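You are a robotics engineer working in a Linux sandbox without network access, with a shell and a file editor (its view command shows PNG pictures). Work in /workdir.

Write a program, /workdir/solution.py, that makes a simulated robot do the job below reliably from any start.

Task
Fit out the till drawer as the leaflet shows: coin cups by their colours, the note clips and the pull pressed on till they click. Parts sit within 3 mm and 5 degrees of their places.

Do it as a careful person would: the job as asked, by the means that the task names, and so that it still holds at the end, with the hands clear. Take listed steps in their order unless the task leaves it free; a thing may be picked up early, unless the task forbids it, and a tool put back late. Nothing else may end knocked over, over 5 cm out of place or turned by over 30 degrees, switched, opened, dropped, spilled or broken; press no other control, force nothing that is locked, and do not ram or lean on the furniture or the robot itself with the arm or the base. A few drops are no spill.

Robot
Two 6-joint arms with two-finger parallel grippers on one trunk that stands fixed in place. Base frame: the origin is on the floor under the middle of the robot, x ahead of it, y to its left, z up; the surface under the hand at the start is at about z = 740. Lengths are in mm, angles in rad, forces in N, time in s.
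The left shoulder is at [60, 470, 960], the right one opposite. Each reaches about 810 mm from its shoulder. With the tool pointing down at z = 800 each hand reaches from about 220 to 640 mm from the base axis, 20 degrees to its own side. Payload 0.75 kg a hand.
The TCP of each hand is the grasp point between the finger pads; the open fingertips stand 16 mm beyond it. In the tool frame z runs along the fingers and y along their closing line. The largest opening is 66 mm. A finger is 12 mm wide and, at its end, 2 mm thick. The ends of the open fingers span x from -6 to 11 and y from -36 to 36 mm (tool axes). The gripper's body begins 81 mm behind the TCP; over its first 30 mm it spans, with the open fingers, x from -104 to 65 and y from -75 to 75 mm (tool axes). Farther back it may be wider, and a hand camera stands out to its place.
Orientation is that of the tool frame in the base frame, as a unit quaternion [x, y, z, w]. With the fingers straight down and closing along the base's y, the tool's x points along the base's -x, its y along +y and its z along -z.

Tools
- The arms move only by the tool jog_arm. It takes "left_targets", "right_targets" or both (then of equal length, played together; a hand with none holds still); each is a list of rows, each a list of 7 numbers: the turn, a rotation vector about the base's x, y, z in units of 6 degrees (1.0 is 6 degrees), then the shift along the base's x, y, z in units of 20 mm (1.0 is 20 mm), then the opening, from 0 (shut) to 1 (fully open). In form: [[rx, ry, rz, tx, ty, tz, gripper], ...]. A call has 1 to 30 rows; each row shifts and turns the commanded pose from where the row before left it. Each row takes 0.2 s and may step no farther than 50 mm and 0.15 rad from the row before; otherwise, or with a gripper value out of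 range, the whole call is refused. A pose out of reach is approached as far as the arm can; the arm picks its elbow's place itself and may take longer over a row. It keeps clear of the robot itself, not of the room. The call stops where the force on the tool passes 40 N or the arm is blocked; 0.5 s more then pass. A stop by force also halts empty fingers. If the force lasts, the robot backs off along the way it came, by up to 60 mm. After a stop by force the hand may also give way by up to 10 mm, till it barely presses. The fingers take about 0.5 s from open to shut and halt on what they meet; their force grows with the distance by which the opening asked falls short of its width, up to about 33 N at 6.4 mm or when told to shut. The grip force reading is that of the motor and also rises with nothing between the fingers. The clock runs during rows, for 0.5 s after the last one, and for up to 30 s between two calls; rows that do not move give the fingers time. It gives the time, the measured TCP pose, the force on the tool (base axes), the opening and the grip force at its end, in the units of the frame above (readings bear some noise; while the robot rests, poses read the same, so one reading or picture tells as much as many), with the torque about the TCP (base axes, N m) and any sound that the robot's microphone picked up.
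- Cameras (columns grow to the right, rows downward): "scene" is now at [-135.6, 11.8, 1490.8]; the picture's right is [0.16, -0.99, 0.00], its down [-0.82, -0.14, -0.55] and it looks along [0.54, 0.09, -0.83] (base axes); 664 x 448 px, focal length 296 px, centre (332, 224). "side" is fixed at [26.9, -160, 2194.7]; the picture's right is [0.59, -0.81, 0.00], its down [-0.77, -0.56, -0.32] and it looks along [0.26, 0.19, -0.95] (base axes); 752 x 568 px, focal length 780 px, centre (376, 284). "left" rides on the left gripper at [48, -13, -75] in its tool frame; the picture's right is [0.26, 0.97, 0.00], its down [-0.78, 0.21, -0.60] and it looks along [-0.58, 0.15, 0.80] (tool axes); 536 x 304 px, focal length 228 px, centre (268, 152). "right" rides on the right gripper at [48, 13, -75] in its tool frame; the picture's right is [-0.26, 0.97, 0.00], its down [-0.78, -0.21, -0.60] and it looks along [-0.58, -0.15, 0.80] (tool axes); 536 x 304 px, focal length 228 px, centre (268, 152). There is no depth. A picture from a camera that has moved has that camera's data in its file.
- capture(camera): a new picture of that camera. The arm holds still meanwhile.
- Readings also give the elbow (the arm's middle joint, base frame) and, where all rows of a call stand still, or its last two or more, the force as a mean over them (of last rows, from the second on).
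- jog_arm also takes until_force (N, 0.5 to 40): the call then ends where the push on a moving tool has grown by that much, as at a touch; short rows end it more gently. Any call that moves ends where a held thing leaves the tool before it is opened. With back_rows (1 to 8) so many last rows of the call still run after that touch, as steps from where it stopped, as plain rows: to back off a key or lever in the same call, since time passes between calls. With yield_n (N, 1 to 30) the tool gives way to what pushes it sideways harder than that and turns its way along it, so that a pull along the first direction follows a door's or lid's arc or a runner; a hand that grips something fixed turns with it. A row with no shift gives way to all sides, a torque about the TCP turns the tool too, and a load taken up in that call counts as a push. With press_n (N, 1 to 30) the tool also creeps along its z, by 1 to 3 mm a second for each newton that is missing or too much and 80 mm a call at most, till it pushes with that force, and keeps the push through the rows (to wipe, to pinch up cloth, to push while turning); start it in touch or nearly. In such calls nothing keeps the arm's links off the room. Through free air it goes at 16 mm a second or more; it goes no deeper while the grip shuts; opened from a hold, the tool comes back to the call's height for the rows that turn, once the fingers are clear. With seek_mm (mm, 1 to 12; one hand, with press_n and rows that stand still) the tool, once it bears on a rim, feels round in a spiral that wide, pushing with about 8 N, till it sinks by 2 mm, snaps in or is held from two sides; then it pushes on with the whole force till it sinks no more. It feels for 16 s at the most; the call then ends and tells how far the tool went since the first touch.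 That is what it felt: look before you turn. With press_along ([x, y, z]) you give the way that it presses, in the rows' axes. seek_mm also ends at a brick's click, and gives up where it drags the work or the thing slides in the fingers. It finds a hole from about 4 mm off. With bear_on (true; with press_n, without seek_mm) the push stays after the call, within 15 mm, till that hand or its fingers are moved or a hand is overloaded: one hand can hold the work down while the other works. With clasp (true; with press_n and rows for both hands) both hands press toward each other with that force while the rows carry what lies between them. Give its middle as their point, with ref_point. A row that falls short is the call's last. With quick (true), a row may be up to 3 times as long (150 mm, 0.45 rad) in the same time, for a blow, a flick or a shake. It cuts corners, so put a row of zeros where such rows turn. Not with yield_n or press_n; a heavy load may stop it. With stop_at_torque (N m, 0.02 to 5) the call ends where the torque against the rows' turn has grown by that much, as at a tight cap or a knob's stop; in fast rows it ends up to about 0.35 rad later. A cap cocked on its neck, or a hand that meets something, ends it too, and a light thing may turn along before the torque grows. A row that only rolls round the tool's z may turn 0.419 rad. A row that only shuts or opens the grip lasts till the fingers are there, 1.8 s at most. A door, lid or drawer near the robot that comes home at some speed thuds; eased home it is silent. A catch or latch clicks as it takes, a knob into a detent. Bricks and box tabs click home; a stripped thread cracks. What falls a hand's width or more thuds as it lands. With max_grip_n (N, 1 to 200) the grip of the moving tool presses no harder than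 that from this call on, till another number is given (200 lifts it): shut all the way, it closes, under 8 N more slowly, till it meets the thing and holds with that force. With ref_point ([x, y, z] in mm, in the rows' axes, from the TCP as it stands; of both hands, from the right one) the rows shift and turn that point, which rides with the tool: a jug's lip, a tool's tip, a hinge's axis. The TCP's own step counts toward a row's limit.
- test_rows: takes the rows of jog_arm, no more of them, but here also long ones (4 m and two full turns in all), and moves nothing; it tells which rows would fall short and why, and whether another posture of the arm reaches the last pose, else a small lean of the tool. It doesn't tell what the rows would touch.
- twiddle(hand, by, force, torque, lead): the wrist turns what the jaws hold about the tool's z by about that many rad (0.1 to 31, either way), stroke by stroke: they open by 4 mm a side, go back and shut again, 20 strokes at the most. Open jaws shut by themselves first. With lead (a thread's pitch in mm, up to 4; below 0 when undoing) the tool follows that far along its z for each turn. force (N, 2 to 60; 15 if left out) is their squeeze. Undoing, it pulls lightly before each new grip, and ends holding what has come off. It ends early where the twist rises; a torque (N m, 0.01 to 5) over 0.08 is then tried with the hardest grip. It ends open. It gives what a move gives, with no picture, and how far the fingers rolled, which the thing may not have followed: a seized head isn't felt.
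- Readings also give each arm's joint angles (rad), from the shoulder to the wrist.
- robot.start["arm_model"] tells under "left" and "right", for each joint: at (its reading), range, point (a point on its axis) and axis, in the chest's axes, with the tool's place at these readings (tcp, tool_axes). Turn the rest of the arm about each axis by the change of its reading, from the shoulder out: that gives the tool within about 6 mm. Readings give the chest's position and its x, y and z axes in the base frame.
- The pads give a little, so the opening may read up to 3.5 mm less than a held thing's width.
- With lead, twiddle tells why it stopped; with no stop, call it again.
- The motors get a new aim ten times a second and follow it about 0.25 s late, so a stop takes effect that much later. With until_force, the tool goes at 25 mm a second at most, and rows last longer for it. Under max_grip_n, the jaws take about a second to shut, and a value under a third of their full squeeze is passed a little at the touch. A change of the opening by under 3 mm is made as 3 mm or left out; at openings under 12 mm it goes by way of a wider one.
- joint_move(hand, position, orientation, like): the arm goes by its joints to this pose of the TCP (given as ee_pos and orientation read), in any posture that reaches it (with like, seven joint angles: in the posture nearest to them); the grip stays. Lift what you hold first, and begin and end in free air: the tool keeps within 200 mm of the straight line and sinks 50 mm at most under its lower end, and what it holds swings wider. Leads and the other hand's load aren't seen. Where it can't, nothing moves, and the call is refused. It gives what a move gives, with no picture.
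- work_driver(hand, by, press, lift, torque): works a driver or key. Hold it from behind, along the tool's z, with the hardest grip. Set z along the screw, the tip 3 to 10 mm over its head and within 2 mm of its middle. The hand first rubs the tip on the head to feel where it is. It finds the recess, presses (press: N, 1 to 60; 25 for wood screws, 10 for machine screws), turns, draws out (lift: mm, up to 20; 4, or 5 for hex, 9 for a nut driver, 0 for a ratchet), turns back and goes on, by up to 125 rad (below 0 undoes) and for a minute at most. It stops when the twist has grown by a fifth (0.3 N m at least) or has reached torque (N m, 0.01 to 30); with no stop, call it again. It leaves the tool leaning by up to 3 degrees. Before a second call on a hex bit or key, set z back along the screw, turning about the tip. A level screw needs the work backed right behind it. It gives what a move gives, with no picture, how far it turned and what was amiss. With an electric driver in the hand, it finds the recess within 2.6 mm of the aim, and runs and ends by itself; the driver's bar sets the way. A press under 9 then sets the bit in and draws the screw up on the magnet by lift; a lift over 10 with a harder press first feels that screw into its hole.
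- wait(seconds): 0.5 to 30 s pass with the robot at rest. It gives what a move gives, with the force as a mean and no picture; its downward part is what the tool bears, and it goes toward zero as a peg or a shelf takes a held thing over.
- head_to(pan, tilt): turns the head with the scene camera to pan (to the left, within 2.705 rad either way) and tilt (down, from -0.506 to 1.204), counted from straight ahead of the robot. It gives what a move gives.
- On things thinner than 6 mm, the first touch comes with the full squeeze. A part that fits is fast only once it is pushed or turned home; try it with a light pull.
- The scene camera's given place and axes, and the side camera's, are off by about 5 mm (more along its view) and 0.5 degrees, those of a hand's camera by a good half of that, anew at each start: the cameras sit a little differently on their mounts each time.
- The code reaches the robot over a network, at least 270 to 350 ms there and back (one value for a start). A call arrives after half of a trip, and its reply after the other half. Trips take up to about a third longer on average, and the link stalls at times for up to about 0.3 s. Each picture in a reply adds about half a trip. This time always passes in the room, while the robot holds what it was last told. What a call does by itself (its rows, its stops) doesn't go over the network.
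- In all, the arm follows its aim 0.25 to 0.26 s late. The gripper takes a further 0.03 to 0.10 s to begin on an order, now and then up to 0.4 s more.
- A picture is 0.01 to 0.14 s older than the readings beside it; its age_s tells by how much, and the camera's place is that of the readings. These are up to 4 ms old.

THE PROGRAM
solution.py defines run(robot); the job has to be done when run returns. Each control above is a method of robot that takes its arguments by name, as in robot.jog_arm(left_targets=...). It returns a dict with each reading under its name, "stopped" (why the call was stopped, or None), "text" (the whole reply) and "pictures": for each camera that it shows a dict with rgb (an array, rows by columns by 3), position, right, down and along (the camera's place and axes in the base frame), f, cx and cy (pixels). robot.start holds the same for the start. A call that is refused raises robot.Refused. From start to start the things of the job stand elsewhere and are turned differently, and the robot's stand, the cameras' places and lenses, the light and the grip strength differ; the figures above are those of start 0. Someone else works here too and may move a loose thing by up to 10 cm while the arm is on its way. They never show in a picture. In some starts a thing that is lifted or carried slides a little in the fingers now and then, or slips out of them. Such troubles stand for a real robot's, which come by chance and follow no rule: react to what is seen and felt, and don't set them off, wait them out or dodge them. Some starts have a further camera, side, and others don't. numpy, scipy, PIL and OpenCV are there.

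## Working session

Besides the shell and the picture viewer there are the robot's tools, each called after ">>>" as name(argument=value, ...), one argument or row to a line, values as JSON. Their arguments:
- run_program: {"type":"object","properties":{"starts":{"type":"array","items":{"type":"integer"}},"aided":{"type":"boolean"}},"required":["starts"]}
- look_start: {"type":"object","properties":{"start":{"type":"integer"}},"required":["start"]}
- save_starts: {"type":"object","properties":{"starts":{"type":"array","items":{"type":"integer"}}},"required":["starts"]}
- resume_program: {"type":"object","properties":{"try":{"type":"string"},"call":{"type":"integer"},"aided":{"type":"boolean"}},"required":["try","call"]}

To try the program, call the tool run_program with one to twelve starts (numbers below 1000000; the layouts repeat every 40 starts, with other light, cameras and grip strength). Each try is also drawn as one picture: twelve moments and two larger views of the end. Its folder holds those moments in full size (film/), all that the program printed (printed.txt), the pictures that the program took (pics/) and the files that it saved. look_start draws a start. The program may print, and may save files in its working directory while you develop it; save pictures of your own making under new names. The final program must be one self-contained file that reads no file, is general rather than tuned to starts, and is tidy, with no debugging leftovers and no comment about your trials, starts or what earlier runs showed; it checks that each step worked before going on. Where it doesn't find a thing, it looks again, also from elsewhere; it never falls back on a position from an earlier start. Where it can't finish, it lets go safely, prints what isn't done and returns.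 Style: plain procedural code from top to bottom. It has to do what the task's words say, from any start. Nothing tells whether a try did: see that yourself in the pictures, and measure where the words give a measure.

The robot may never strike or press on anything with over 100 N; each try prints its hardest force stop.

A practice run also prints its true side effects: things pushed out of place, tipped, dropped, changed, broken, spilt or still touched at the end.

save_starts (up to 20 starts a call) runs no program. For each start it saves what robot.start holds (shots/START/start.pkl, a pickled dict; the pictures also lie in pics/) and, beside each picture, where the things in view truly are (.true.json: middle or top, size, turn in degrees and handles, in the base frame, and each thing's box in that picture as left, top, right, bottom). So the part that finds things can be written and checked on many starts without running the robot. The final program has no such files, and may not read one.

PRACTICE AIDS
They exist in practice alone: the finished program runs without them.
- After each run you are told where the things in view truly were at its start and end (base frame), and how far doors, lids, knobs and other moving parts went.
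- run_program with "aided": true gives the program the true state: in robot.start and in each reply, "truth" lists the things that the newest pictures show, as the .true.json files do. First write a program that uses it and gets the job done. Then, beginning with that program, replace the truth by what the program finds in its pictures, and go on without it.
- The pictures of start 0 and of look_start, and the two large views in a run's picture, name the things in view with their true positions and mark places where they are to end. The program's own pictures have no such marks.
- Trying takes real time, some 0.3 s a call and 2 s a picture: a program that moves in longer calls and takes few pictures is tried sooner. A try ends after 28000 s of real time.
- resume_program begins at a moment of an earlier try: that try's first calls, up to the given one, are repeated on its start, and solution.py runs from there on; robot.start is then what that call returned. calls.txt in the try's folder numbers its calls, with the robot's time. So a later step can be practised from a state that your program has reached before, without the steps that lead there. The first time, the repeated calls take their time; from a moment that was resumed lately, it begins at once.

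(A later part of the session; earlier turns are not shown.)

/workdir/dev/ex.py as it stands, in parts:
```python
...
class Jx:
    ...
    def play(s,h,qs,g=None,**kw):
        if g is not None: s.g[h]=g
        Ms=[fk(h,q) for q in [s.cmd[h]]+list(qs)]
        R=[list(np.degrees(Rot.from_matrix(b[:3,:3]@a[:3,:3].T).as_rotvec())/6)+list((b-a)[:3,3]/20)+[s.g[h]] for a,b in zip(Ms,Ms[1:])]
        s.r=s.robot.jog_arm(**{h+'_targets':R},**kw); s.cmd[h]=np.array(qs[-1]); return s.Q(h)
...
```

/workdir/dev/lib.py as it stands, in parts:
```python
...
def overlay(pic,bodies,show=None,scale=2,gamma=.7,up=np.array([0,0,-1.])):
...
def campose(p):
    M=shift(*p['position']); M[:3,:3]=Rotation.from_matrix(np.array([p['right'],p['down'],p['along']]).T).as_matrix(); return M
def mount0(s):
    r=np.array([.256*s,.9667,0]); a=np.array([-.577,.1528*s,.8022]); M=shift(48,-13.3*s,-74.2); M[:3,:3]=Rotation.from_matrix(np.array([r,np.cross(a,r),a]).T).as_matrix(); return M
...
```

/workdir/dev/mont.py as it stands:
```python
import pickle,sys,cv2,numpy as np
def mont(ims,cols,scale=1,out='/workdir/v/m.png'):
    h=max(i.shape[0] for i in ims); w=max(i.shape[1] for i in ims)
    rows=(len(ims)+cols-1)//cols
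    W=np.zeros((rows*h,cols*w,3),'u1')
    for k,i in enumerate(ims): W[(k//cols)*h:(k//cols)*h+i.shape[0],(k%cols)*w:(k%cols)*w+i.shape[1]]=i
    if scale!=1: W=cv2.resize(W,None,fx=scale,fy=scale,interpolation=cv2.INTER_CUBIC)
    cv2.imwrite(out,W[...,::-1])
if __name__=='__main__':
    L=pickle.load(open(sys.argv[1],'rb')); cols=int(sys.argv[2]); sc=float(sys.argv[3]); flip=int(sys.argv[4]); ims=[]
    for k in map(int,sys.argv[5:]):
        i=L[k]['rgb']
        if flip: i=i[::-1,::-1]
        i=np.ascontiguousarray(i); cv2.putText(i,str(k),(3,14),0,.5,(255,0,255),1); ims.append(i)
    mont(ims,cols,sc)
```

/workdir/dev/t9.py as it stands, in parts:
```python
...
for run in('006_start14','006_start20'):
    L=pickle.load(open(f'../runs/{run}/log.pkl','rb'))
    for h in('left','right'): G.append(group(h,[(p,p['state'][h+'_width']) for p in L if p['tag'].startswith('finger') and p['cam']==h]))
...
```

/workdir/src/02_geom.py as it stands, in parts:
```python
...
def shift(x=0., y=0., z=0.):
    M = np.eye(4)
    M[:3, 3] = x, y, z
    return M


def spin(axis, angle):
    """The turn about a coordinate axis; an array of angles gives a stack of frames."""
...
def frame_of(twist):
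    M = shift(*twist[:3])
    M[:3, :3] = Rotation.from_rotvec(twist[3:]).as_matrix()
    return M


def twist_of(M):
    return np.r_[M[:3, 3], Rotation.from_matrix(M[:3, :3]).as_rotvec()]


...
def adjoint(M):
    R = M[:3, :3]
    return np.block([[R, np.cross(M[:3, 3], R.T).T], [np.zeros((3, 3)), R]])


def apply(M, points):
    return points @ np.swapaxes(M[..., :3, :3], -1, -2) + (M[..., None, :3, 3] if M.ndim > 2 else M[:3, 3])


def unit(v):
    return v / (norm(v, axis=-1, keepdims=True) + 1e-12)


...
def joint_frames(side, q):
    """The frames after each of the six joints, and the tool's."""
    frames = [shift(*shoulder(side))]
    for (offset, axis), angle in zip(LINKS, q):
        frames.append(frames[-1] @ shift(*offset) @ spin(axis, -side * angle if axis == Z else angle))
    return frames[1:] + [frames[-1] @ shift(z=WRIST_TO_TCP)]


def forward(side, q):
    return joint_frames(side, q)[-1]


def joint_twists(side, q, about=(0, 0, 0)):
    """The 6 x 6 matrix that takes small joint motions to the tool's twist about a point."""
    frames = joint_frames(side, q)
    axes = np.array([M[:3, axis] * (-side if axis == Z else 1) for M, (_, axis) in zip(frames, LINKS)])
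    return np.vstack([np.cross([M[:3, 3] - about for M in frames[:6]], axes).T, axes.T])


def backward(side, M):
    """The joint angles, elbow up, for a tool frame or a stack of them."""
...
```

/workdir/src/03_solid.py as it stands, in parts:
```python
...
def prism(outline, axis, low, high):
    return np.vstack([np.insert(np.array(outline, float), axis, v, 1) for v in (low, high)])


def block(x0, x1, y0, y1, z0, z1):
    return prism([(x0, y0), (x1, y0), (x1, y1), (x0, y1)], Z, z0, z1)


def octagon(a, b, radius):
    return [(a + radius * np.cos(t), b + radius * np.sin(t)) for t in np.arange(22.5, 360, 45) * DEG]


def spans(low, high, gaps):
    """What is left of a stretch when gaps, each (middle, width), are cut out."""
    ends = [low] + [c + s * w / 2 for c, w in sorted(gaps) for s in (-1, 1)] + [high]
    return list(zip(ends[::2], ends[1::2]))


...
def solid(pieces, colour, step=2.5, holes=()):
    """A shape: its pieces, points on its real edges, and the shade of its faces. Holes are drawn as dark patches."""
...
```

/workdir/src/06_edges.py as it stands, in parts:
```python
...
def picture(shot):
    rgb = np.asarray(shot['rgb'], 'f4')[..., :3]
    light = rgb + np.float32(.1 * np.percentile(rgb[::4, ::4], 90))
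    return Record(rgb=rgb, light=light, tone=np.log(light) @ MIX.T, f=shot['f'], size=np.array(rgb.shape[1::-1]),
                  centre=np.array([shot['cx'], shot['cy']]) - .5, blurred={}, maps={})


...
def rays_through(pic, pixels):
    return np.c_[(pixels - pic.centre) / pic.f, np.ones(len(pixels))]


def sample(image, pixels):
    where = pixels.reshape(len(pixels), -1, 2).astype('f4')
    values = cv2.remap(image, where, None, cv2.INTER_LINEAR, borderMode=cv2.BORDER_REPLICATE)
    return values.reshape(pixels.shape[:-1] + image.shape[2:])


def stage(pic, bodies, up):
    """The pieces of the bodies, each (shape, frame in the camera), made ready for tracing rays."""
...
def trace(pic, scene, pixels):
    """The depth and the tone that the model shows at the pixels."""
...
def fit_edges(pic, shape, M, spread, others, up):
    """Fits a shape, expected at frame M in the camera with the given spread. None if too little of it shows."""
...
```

View /workdir/v/m.png

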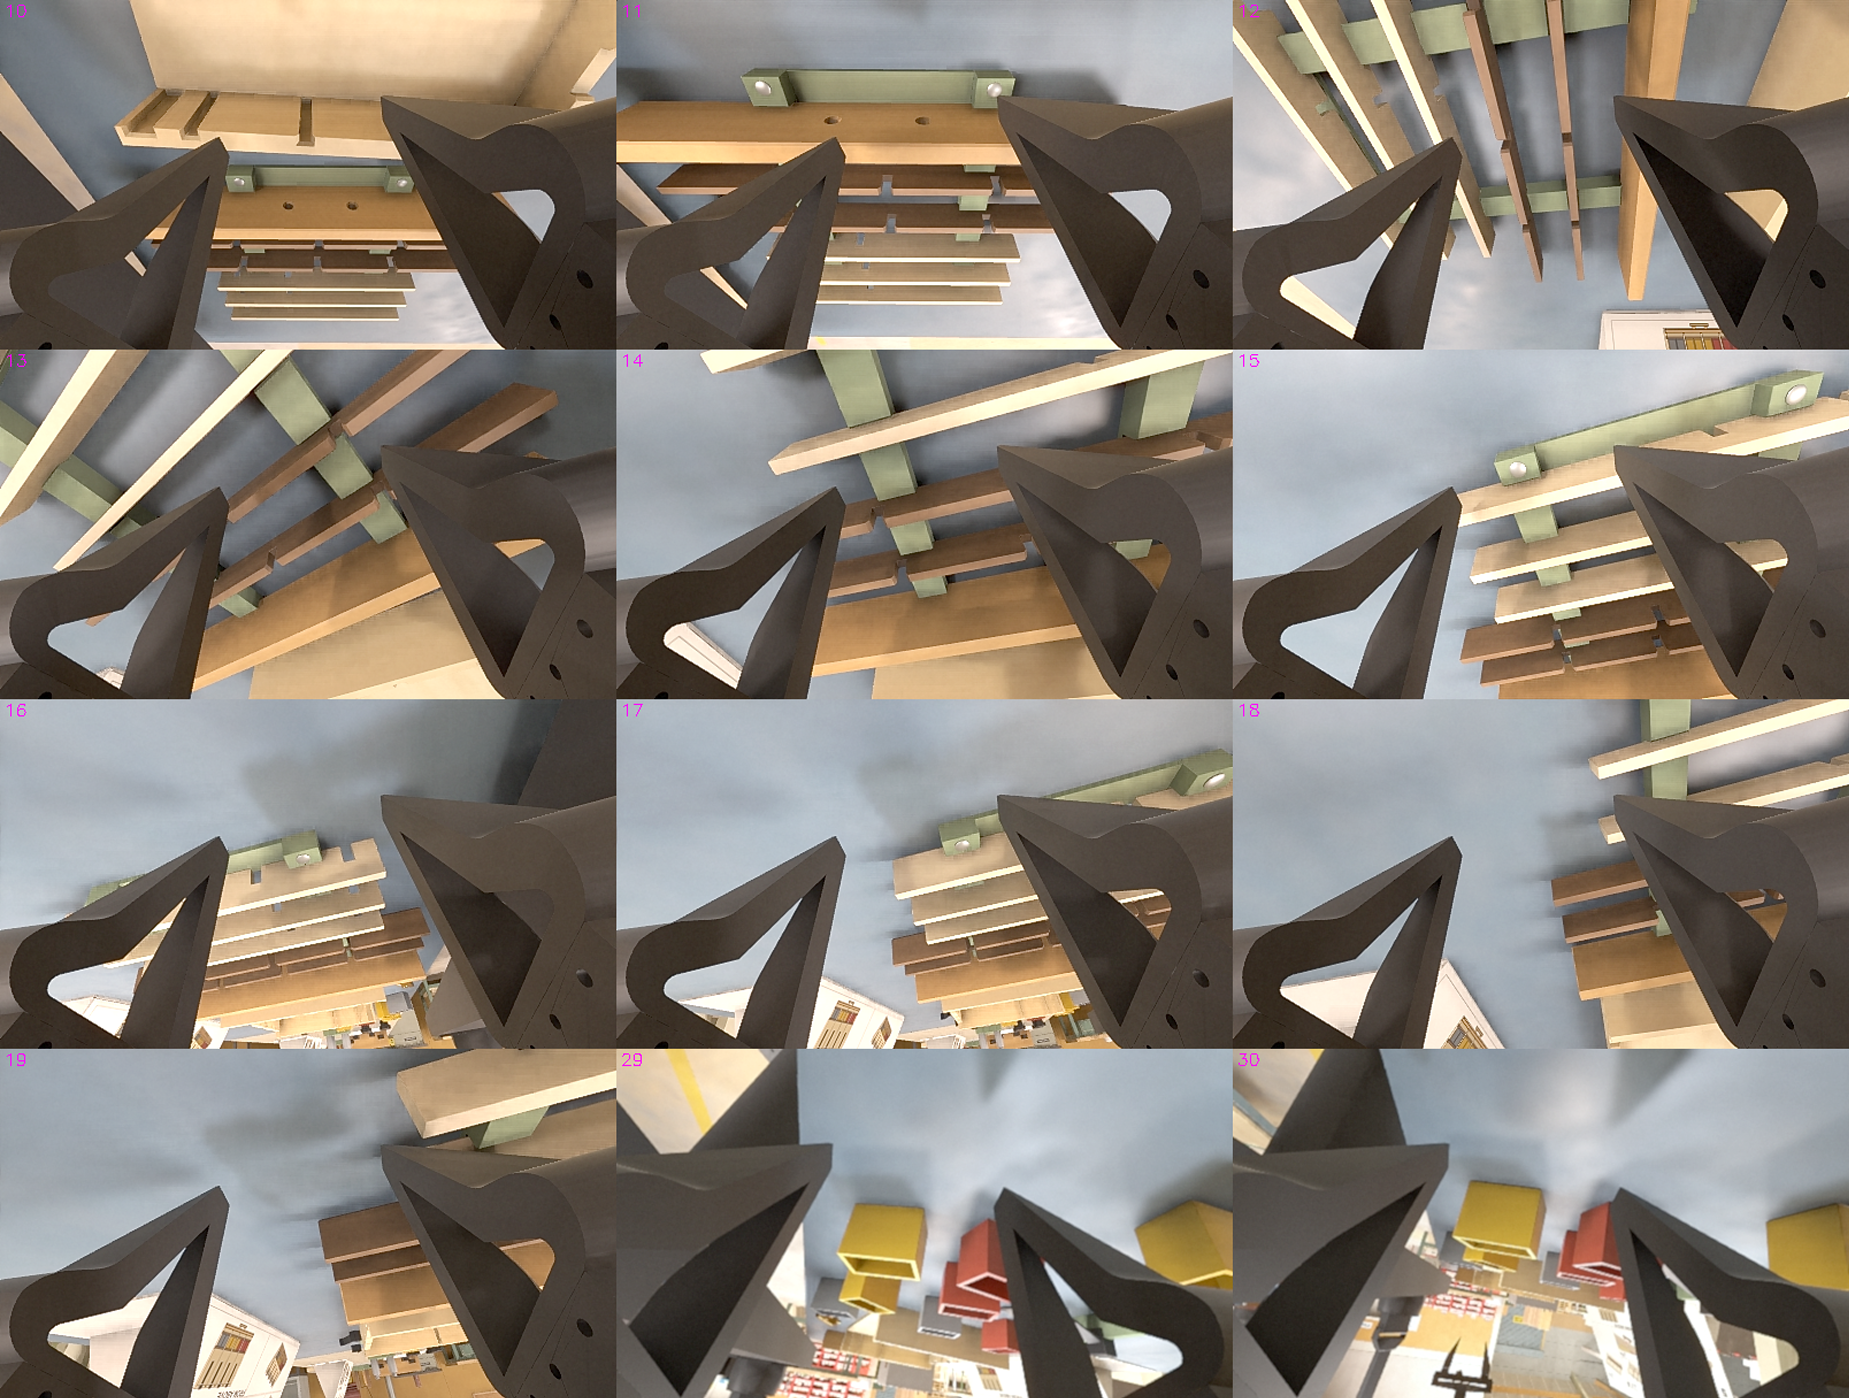

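```bash
cd /workdir/src; cat > 04_shapes.py <<'E'
# ---------------------------------------------------------------- the shapes of the things and of the robot

FLOOR = 8.
FRONT_SLOT, LONG_SLOTS, SHORT_SLOTS, NOTCHES = -105., (-81., -25.), (-72., 0., 72.), (-108., -36., 36., 108.)


def box_shape():
    """Origin under the middle, x along the long dividers, y toward the back wall."""
    def post(a, b, low, high, ease_a, ease_b):
        return [(a, low), (b, low), *([(b, high - 1.8), (b - 1.3, high)] if ease_b else [(b, high)]),
                *([(a + 1.3, high), (a, high - 1.8)] if ease_a else [(a, high)])]
    pieces = [block(-152, 152, -116, 116, 0, 7.7)]
    for s in (-1, 1):
        pieces.append(block(s * 146.4, s * 152, -116, 116, 7.7, 54))
        for n, (a, b) in enumerate(spans(-116, 116, [(FRONT_SLOT, 12.5)] + [(y, 6.4) for y in LONG_SLOTS])):
            pieces.append(prism(post(a, b, 7.7, 54, n > 0, n < 3), X, s * 141, s * 146.4))
    notches, slots = [(x, 21.2) for x in NOTCHES], [(x, 6.4) for x in SHORT_SLOTS]
    pieces.append(block(-141, 141, 111.5, 116, 7.7, 36))
    pieces += [block(a, b, 111.5, 116, 36, 42) for a, b in spans(-141, 141, notches)]
    pieces += [block(a, b, 106, 111.5, 7.7, 36) for a, b in spans(-141, 141, slots)]
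    pieces += [prism(post(a, b, 36, 42, n in (2, 4, 6), n in (1, 3, 5)), Y, 106, 111.5)
               for n, (a, b) in enumerate(spans(-141, 141, notches + slots))]
    return solid(pieces, 'birch', 3)


def divider_shape(length, notches, side, colour):
    """Origin in the middle; the notches are in the upper (side 1) or the lower half (-1)."""
    teeth = [block(a, b, -3, 3, 0, 13 * side) for a, b in spans(-length / 2, length / 2, [(x, 6.6) for x in notches])]
    return solid([block(-length / 2, length / 2, -3, 3, -13 * side, 0)] + teeth, colour)


def front_shape():
    """Origin in the middle; the holes face -y."""
    return solid([block(-145, 145, -6, 6, -23, 23)], 'oak', holes=[prism(octagon(x, 0, 3.4), Y, -6.1, -5) for x in (-24, 24)])


def cup_shape(colour):
    """Origin in the middle."""
    return solid([block(-16, 16, -24.5, 24.5, -20, -17)] + [block(13 * s, 16 * s, -24.5, 24.5, -17, 20) for s in (-1, 1)]
                 + [block(-13, 13, 21.5 * s, 24.5 * s, -17, 20) for s in (-1, 1)], colour)


def taper(*sections):
    return np.array([(x, y, z) for z, x0, x1, y0, y1 in sections for x in (x0, x1) for y in (y0, y1)], float)


def finger_shape(side):
    """In the tool frame, with the hand shut. Only the straight wedge's edges are fit to be looked for."""
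    root = prism([(-22.4, -39.7), (18.8, -39.7), (26.5, -47), (29, -52), (27, -58), (19, -63), (-19, -63), (-25, -55)], Y, 5.6, 23)
    pieces = [taper((16, -2.3, 7.6, 0, 1), (-39.7, -22.4, 18.8, 5.6, 25.2)), root, block(-19, 19, 7, 25, -81, -63)]
    return solid([piece * [1, side, 1] for piece in pieces], 'black')


def hand_shape(side):
    return solid([block(-24, 24, -75, 75, -112, -81), block(-30, 30, -32, 32, -215, -112),
                  block(24, 65, -15 * side - 12, -15 * side + 12, -95, -73),
                  prism([(-24, -100), (-66, -100), (-92, -88), (-106, -118), (-70, -140), (-24, -140)], Y, -23, 23)], 'black', 8)
E
cat > 05_state.py <<'E'
# ---------------------------------------------------------------- what is known, and how well

world = Record(nodes=[], cov=np.zeros((0, 0)))


def spread_of(mm, degrees):
    return np.diag(np.r_[np.broadcast_to(mm, 3), np.broadcast_to(degrees, 3) * DEG] ** 2)


def add_node(name, parent, M, spread, shape=None, **more):
    """Something with six unknowns in the filter. Its frame M is counted from its parent's and is None till found."""
    n = len(world.cov)
    node = Record(name=name, parent=parent, M=M, shape=shape, slot=slice(n, n + 6), side=0, misses=0, **more)
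    world.nodes.append(node)
    world.cov = np.pad(world.cov, (0, 6))
    doubt(node, spread)
    return node


def doubt(node, spread):
    world.cov[node.slot] = world.cov[:, node.slot] = 0
    world.cov[node.slot, node.slot] = spread


def pose(node):
    return np.eye(4) if node is None else pose(node.parent) @ node.M


def put(thing, parent, M, spread, axes=None):
    """Takes the thing to be at frame M and to go with the parent; the spread is in the given axes, else the base's."""
    thing.parent, thing.M, thing.misses = parent, inv(pose(parent)) @ M, 0
    turn = np.kron(np.eye(2), M[:3, :3].T @ (np.eye(3) if axes is None else axes[:3, :3]))
    doubt(thing, turn @ spread @ turn.T)


def sway(node):
    """How the node's frame moves, as a twist in the base frame, with each of the filter's unknowns."""
    J = np.zeros((6, len(world.cov)))
    while node is not None:
        if node.side:
            J[:, node.slot] = J[:, node.play.slot] = joint_twists(node.side, node.q)
        else:
            J[:, node.slot] = adjoint(pose(node))
        node = node.parent
    return J


def relation(thing, viewer):
    """How the thing's frame, seen from the viewer, moves with the unknowns; and the spread that this gives."""
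    J = adjoint(inv(pose(thing))) @ (sway(thing) - sway(viewer))
    return J, J @ world.cov @ J.T + spread_of(.02, .01)


def learn(thing, viewer, fit):
    """Takes a fit of the thing in the viewer's picture into the filter."""
    J, spread = relation(thing, viewer)
    gain = world.cov @ J.T @ inv(np.eye(6) + fit.info @ (spread + spread_of(.08, .04)))
    change = gain @ fit.pull
    world.cov = world.cov - gain @ fit.info @ J @ world.cov
    world.cov = (world.cov + world.cov.T) / 2
    for node in world.nodes:
        if node.side:
            node.offset = node.offset + change[node.slot]
            node.slack = node.slack + change[node.play.slot]
            node.M = forward(node.side, node.q + node.offset + node.slack)
        elif node.M is not None:
            node.M = node.M @ frame_of(change[node.slot])


def camera_frame(shot):
    M = shift(*shot['position'])
    M[:3, :3] = Rotation.from_matrix(np.array([shot['right'], shot['down'], shot['along']]).T).as_matrix()
    return M


def read_joints(reply, name, side):
    q = np.delete(np.array(reply[name + '_joint angles'], float), 2)
    return q + np.linalg.pinv(joint_twists(side, q, forward(side, q)[:3, 3])[:3]) @ (reply[name + '_ee_pos'] - forward(side, q)[:3, 3])


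def add_arm(name, side, start):
    q = read_joints(start, name, side)
    arm = add_node(name, None, forward(side, q), spread_of(np.array([1, .7, .7]) * DEG, (2.2, 2.2, 2.8)), hand_shape(side),
                   q=q, aim=q, offset=np.zeros(6), slack=np.zeros(6), width=66., grip=1., held=None)
    arm.side, arm.play = side, add_node(name + ' play', None, None, spread_of(0, 0))
    arm.camera = add_node(name, arm, inv(arm.M) @ camera_frame(start['pictures'][name]), spread_of((2.5, 2.5, 5), .3))
    arm.fingers = [add_node(name + ' finger', arm, shift(y=33 * s), spread_of(.15, .15), finger_shape(s)) for s in (-1, 1)]
    return arm


def take_readings(reply):
    """Brings the arms' frames up to date. A joint that has moved has a new share of its play."""
    for arm in world.arms:
        q, arm.width = read_joints(reply, arm.name, arm.side), reply[arm.name + '_width']
        travel = np.abs(q - arm.q)
        if travel.max() > .004:
            arm.slack = np.zeros(6)
            doubt(arm.play, spread_of(.03 * DEG, .09))
            world.cov[arm.slot, arm.slot] += min(travel.max(), 1) * spread_of(.01 * DEG, .03)
        arm.q, arm.M = q, forward(arm.side, q + arm.offset + arm.slack)
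        for finger, s in zip(arm.fingers, (-1, 1)):
            finger.M[Y, 3] = s * arm.width / 2
E
cat > 07_look.py <<'E'
# ---------------------------------------------------------------- looking at things

def limb_bodies(side, q):
    frames = joint_frames(side, q)
    return [(world.upper_arm, frames[1]), (world.forearm, frames[2])]


def bodies_in_view(camera, but):
    """All known bodies, as (shape, frame in the camera), that may hide the given thing or stand behind it."""
    bodies = [(node.shape, pose(node)) for node in world.nodes
              if node.shape is not None and node.M is not None and node is not but and node is not camera.parent]
    for arm in world.arms:
        bodies += limb_bodies(arm.side, arm.q + arm.offset)
    return [(shape, inv(pose(camera)) @ M) for shape, M in bodies]


def in_line_with(shape, M, bodies):
    def cone(shape, M):
        middle = apply(M, shape.middle)
        return unit(middle), np.pi if norm(middle) < shape.radius else np.arcsin(shape.radius / norm(middle))
    axis, width = cone(shape, M)
    cones = [cone(*body) for body in bodies]
    return [body for body, (a, w) in zip(bodies, cones) if np.arccos(np.clip(a @ axis, -1, 1)) < w + width + .1]


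def match(pic, camera, thing):
    """Fits the thing where it is expected. None if too little of it is in the picture."""
    view = inv(pose(camera))
    M = view @ pose(thing)
    others = in_line_with(thing.shape, M, bodies_in_view(camera, thing))
    return fit_edges(pic, thing.shape, M, relation(thing, camera)[1], others, view[:3, Z])
E
cd ../dev; cat >> lib.py <<'E'
def setup0(start):
    world.nodes=[]; world.cov=np.zeros((0,0))
    world.upper_arm=solid([block(-30,85,-35,35,-20,330)],'black',12); world.forearm=solid([block(-30,30,-35,35,-30,320)],'black',12)
    world.arms=[add_arm('left',1,start),add_arm('right',-1,start)]
    return {a.name:a for a in world.arms}
def fake_start(L):
    st=dict(next(p for p in L if 'left_ee_pos' in p['state'])['state']); st['pictures']={}
    for h,s in(('left',1),('right',-1)):
        C=forward(s,read_joints(st,h,s))@mount0(s); st['pictures'][h]=dict(position=C[:3,3],right=C[:3,0],down=C[:3,1],along=C[:3,2])
    return st
def truthpose(t): return shift(*t['centre'])@spin(Z,t['yaw']*DEG)
E
cat > t10.py <<'E'
from lib import *
SH=dict(box=box_shape(),long=divider_shape(290,SHORT_SLOTS,1,'walnut'),short=divider_shape(208,(-87,-31),-1,'birch'),front=front_shape(),**{c:cup_shape(c) for c in('red','yellow','grey')})
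def replay(run,verbose=False,upto=None):
    L=pickle.load(open(f'../runs/{run}/log.pkl','rb'))[:upto]; A=setup0(fake_start(L)); T={}
    tr={}
    for p in L:
        for t in p['truth'] or []: tr.setdefault(t.get('id',str(np.round(np.array(t['centre'])/12)))+t['name'],t)
    things=[]; nc=0
    for t in max((p['truth'] or [] for p in L),key=len) if 'box' not in str(tr) else tr.values():
        n=t['name']; M=truthpose(t)
        if 'box' in n: sh=SH['box']; M=M@shift(z=-27)
        elif 'cup' in n: sh=SH['grey']
        elif 'pull' in n: continue
        else: sh=SH[[k for k in SH if k in n][0]]
        if any(norm(pose(o)[:3,3]-M[:3,3])<25 and o.name==n for o in things): continue
        things.append(add_node(n,None,M,spread_of((.4,.4,.1),(.05,.05,.4)),sh))
    things.sort(key=lambda t:-t.shape.radius)
    out=[]
    for rep in range(2):
      if rep:
        for a in A.values(): doubt(a,spread_of(.3*DEG,.6)); doubt(a.camera,spread_of(1,.2))
      for k,p in enumerate(L):
        if p['cam'] not in A: continue
        a=A[p['cam']]; take_readings(p['state']); pic=picture(p); a.q=backward(a.side,campose(p)@inv(mount0(a.side))); a.M=forward(a.side,a.q+a.offset+a.slack); s=''
        for t in (a.fingers if a.width>60 and k%5==1 else [])+[t for t in things if 'cup' not in t.name]:
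            f=match(pic,a.camera,t)
            if f is None: continue
            ok=f.score>.4 and f.surprise<40 and f.count>25
            if ok: learn(t,a.camera,f)
            s+=f' {t.name.split()[-1][:3]}:{f.count}/{f.score:.2f}/{f.surprise:.0f}'+('' if ok else '!')
        if verbose and rep==verbose-1: print(k,a.name[0],s)
        if rep: out.append(dict(k=k,run=run,tag=p['tag'],cam=p['cam'],pic=pic,C=pose(a.camera),truth=p['truth'],bodies=[(n.name,n.shape,pose(n)) for n in world.nodes if n.shape is not None and n is not a],limbs=[b for o in A.values() for b in limb_bodies(o.side,o.q+o.offset)]))
    for a in A.values(): print(run,a.name,a.offset/DEG,np.sqrt(np.diag(world.cov)[a.slot])/DEG,twist_of(inv(mount0(a.side))@a.camera.M)[:3])
    return out
if __name__=='__main__':
    t=time.time(); o=replay('009_start50',1); print(time.time()-t)
    V=[v for v in o if v['k'] in(1,3,13,17,21,26)]
    mont([overlay(v['pic'],[(s,inv(v['C'])@M) for s,M in [b[1:] for b in v['bodies']]+v['limbs']]) for v in V],2,.85)
E
python t10.py
```

```text
1 l  fin:40/0.84/1 fin:40/0.77/1 box:205/0.68/1
2 l  box:88/0.48/1
3 l  box:232/0.71/0 fro:42/0.73/1
4 l  box:59/0.74/0
5 l  box:462/0.64/0 fro:27/0.67/1
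6 l  fin:38/0.81/0 fin:40/0.85/0
7 l 
8 l 
9 l 
10 l  box:45/0.69/1
11 r  fin:40/0.80/1 fin:38/0.76/1 box:399/0.72/3 fro:68/0.62/1 div:144/0.70/2 div:136/0.61/1 div:58/0.46/0 div:25/0.36/1!
12 r  box:439/0.70/4 fro:49/0.46/0 div:18/0.85/0!
13 r  box:407/0.65/6
14 r  box:142/0.69/6 fro:61/0.72/0 div:102/0.72/1 div:103/0.63/1 div:16/0.69/0!
15 r  box:366/0.68/5
16 r  fin:39/0.82/1 fin:38/0.86/1 box:29/0.86/0 fro:68/0.37/2! div:202/0.71/1 div:213/0.72/1 div:129/0.64/0 div:61/0.65/0 div:39/0.58/1
17 r  box:130/0.78/5 fro:70/0.59/0 div:143/0.53/1 div:145/0.70/0 div:90/0.60/0 div:69/0.53/0 div:78/0.57/0
18 r  fro:39/0.70/4 div:101/0.66/2 div:145/0.66/2 div:98/0.39/1! div:111/0.43/0 div:106/0.37/1!
19 r  fro:22/0.61/5! div:49/0.56/7 div:45/0.58/2 div:46/0.39/1! div:64/0.45/1 div:55/0.41/0
20 r  box:131/0.73/1 fro:91/0.72/0 div:177/0.57/9 div:173/0.65/3 div:82/0.52/3 div:31/0.58/0 div:32/0.56/0
21 r  fin:57/0.64/1 fin:55/0.54/0 box:324/0.72/8
22 r  box:324/0.72/0
23 r  box:324/0.73/0
24 r  box:324/0.71/0
25 r  box:324/0.73/0
26 r  fin:57/0.63/1 fin:55/0.51/0 box:324/0.73/0
27 r  box:324/0.72/0
28 r  box:324/0.72/0
29 r  box:324/0.72/0
30 r  box:324/0.72/0
31 r  fin:57/0.63/0 fin:55/0.51/0 box:324/0.72/0
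32 r  box:324/0.72/0
33 r  box:324/0.72/0
34 r  box:324/0.72/0
35 r  box:324/0.71/0
36 r  fin:57/0.63/0 fin:55/0.51/0 box:324/0.72/0
009_start50 left [-0.35 -0.18  0.05  1.23  0.13  1.11] [0.08 0.11 0.15 0.16 0.23 0.22] [-0.06  1.93  1.12]
009_start50 right [ 0.95 -0.07  0.1  -1.81 -0.68 -3.24] [0.04 0.06 0.07 0.06 0.08 0.13] [-1.1   1.36  1.91]
1.7842180728912354
```

View /workdir/v/m.png

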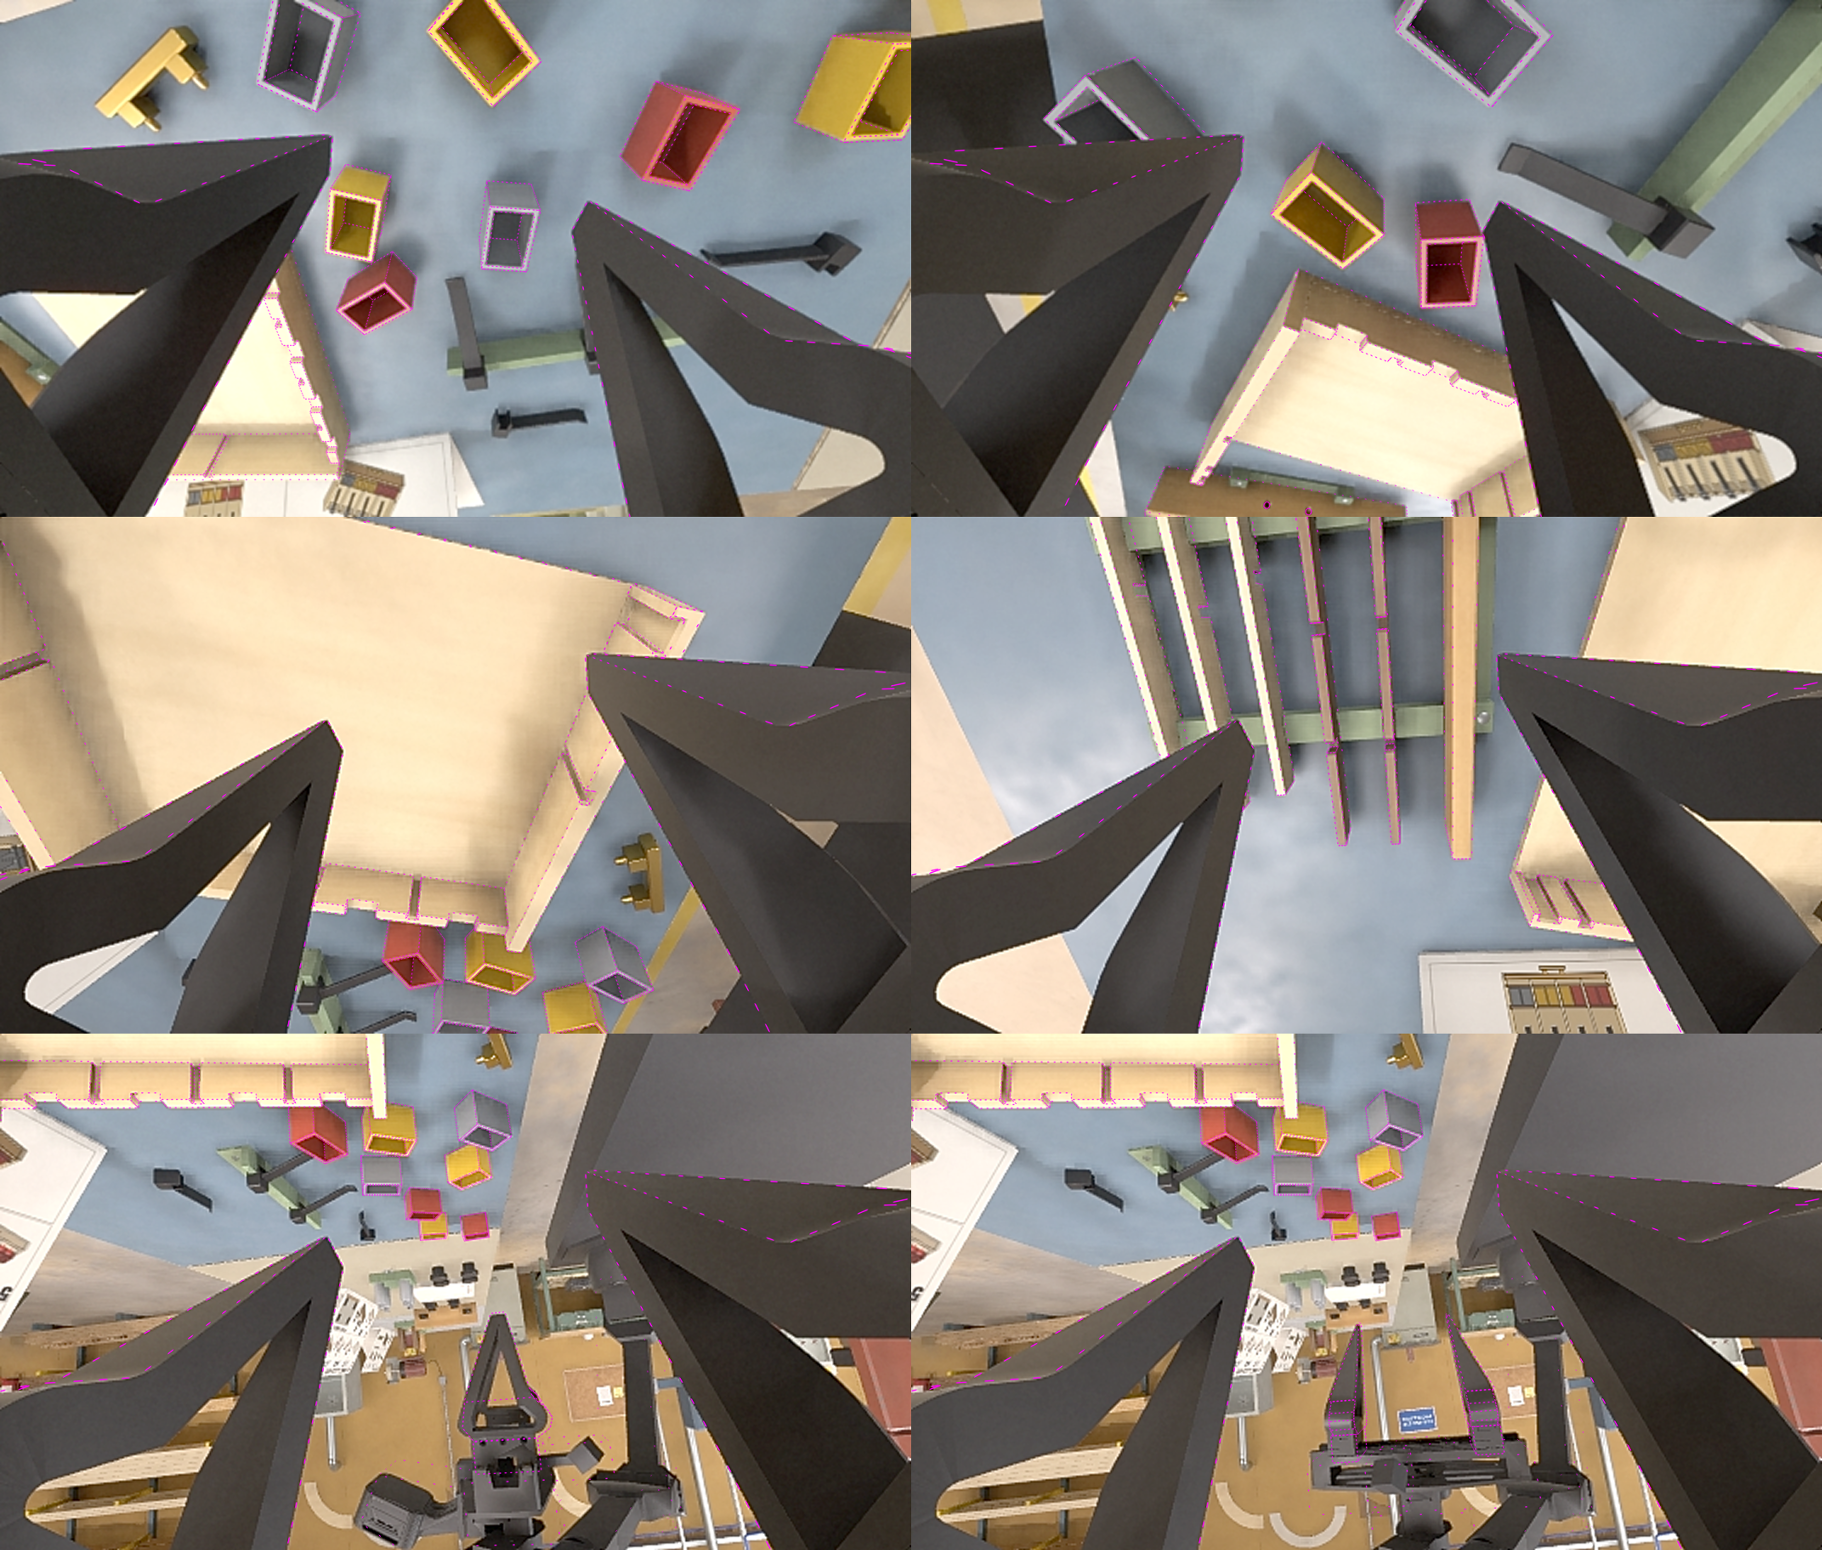

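```bash
cd /workdir/dev; cat > t11.py <<'E'
from t10 import *
import io,contextlib
V=[]
for s in (42,50,55,56,58,64,66,73):
    with contextlib.redirect_stdout(io.StringIO()): o=replay(f'009_start{s}',upto=21)
    L=pickle.load(open(f'../runs/009_start{s}/log.pkl','rb'))
    cam=add_node('scene',None,campose(L[0]),spread_of((5,5,8),.6)); pic=picture(L[0])
    for t in [n for n in world.nodes if n.shape is not None and n.parent is None and not n.side and 'cup' not in n.name]:
        f=match(pic,cam,t)
        if f and f.score>.4: learn(t,cam,f)
    V+=[dict(o[0],pic=pic,C=pose(cam),cam='scene',k=0)]+o
D={}
for v in V:
    pic=v['pic']; view=inv(v['C']); B=[(n,s,view@M) for n,s,M in v['bodies']]
    uv=np.stack(np.meshgrid(np.arange(2,pic.size[0],3),np.arange(2,pic.size[1],3)),-1); sh=uv.shape[:2]; uv=uv.reshape(-1,2)*1.
    dep=np.array([trace(pic,stage(pic,[b[1:]],view[:3,2]),uv)[0] for b in B]); lab=np.where(np.isfinite(dep.min(0)),dep.argmin(0),-1)
    r=rays_through(pic,uv)@v['C'][:3,:3].T; P=v['C'][:3,3]+r*((740-v['C'][2,3])/np.minimum(r[:,2],-1e-6))[:,None]
    tone=np.log(sample(pic.rgb,uv)+6)@MIX.T
    tb=(lab<0)&(P[:,0]>350)&(P[:,0]<700)&(np.abs(P[:,1])<500)
    if tb.sum()<150: continue
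    ref=np.median(tone[tb],0); D.setdefault(('ref',v['cam']=='scene'),[]).append(ref[None]); D.setdefault(('table',v['cam']=='scene'),[]).append(tone[tb]-ref)
    for k,(n,s,M) in enumerate(B):
        m=cv2.erode((lab==k).reshape(sh).astype('u1'),np.ones((2,2) if v['cam']=='scene' else (3,3))).ravel()>0
        if m.sum()<3: continue
        x=tone[m]-ref; c=s.colour
        if 'cup' in n: mu=np.median(x,0); c='grey' if mu[1]<.33 else 'red' if mu[1]>.8 else 'yellow'
        D.setdefault((c,v['cam']=='scene'),[]).append(x[rng.permutation(len(x))[:100]])
for k in sorted(D): x=np.vstack(D[k]); print(k,len(x),*[np.percentile(x[:,i],[3,15,50,85,97]) for i in range(3)])
for v in V: v['rgb']=v['pic'].rgb.astype('u1'); v['f']=v['pic'].f; v['cx'],v['cy']=v['pic'].centre+.5; del v['pic']
pickle.dump(V,open('views9.pkl','wb'))
E
python t11.py
```

```text
Traceback (most recent call last):
  File "/workdir/dev/t11.py", line 18, in <module>
    tone=np.log(sample(pic.rgb,uv)+6)@MIX.T
                ~~~~~~^^^^^^^^^^^^
  File "/workdir/src/06_edges.py", line 23, in sample
    values = cv2.remap(image, where, None, cv2.INTER_LINEAR, borderMode=cv2.BORDER_REPLICATE)
cv2.error: OpenCV(4.12.0) /io/opencv/modules/imgproc/src/imgwarp.cpp:1713: error: (-215:Assertion failed) dst.cols < SHRT_MAX && dst.rows < SHRT_MAX && src.cols < SHRT_MAX && src.rows < SHRT_MAX in function 'remap'
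```

```bash
cd /workdir/dev; sed -i 's/tone=np.log(sample(pic.rgb,uv)+6)@MIX.T/tone=np.log(pic.rgb[2::3,2::3].reshape(-1,3)+6)@MIX.T/' t11.py; python t11.py
```

```text
('birch', False) 18785 [-0.61 -0.33  0.31  0.67  0.81] [0.12 0.19 0.24 0.28 0.33] [0.23 0.28 0.34 0.39 0.47]
('birch', True) 1203 [-0.52 -0.14  0.55  0.66  0.8 ] [0.14 0.19 0.24 0.28 0.33] [0.18 0.24 0.33 0.41 0.53]
('black', False) 32000 [-2.06 -1.52 -1.14 -0.48  0.46] [0.02 0.12 0.18 0.24 0.34] [0.   0.08 0.16 0.25 0.38]
('black', True) 1877 [-2.12 -1.42 -0.55  0.09  0.68] [-0.06 -0.03  0.16  0.24  0.43] [-0.05 -0.02  0.12  0.25  0.43]
('grey', False) 11554 [-1.59 -1.12 -0.59 -0.06  0.34] [0.04 0.07 0.1  0.14 0.25] [-0.    0.03  0.07  0.11  0.26]
('grey', True) 332 [-1.14 -0.84 -0.32 -0.1   0.26] [-0.    0.03  0.07  0.28  0.4 ] [-0.03 -0.    0.04  0.67  1.61]
('oak', False) 8183 [-0.79 -0.55 -0.07  0.39  0.54] [0.31 0.34 0.38 0.44 0.48] [0.43 0.49 0.55 0.66 0.76]
('oak', True) 354 [-0.8  -0.54  0.36  0.45  0.52] [0.26 0.3  0.34 0.45 0.52] [0.3  0.38 0.45 0.72 1.02]
('red', False) 13725 [-2.26 -1.72 -1.01 -0.44  0.  ] [0.62 0.83 1.02 1.34 1.66] [0.09 0.2  0.32 0.47 0.64]
('red', True) 419 [-1.8  -1.31 -0.65 -0.35 -0.09] [0.25 0.66 0.96 1.24 1.68] [0.01 0.1  0.27 0.43 0.77]
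('ref', False) 160 [4.36 4.49 4.74 4.92 5.03] [-0.16 -0.13 -0.09 -0.07 -0.06] [-0.12 -0.11 -0.08 -0.05 -0.01]
('ref', True) 8 [4.43 4.56 4.62 4.76 4.77] [-0.16 -0.14 -0.11 -0.07 -0.05] [-0.11 -0.09 -0.06 -0.05 -0.04]
('table', False) 554401 [-0.78 -0.37  0.    0.18  0.33] [-0.05 -0.03  0.    0.04  0.16] [-0.04 -0.02  0.    0.05  0.34]
('table', True) 13115 [-0.65 -0.27  0.    0.31  0.41] [-0.06 -0.04  0.    0.06  0.18] [-0.05 -0.03  0.    0.09  0.33]
('walnut', False) 7399 [-1.44 -1.2  -0.74  0.02  0.22] [0.24 0.32 0.37 0.43 0.49] [0.24 0.3  0.38 0.48 0.61]
('walnut', True) 269 [-1.81 -1.12 -0.01  0.2   0.26] [0.19 0.23 0.27 0.46 0.76] [0.14 0.18 0.24 0.5  0.79]
('yellow', False) 13033 [-1.49 -1.12 -0.59  0.03  0.4 ] [0.25 0.33 0.41 0.52 0.64] [0.36 0.88 1.29 1.89 2.32]
('yellow', True) 421 [-1.21 -0.91 -0.28 -0.06  0.3 ] [0.18 0.3  0.36 0.47 0.55] [0.26 0.68 1.25 1.96 2.38]
```

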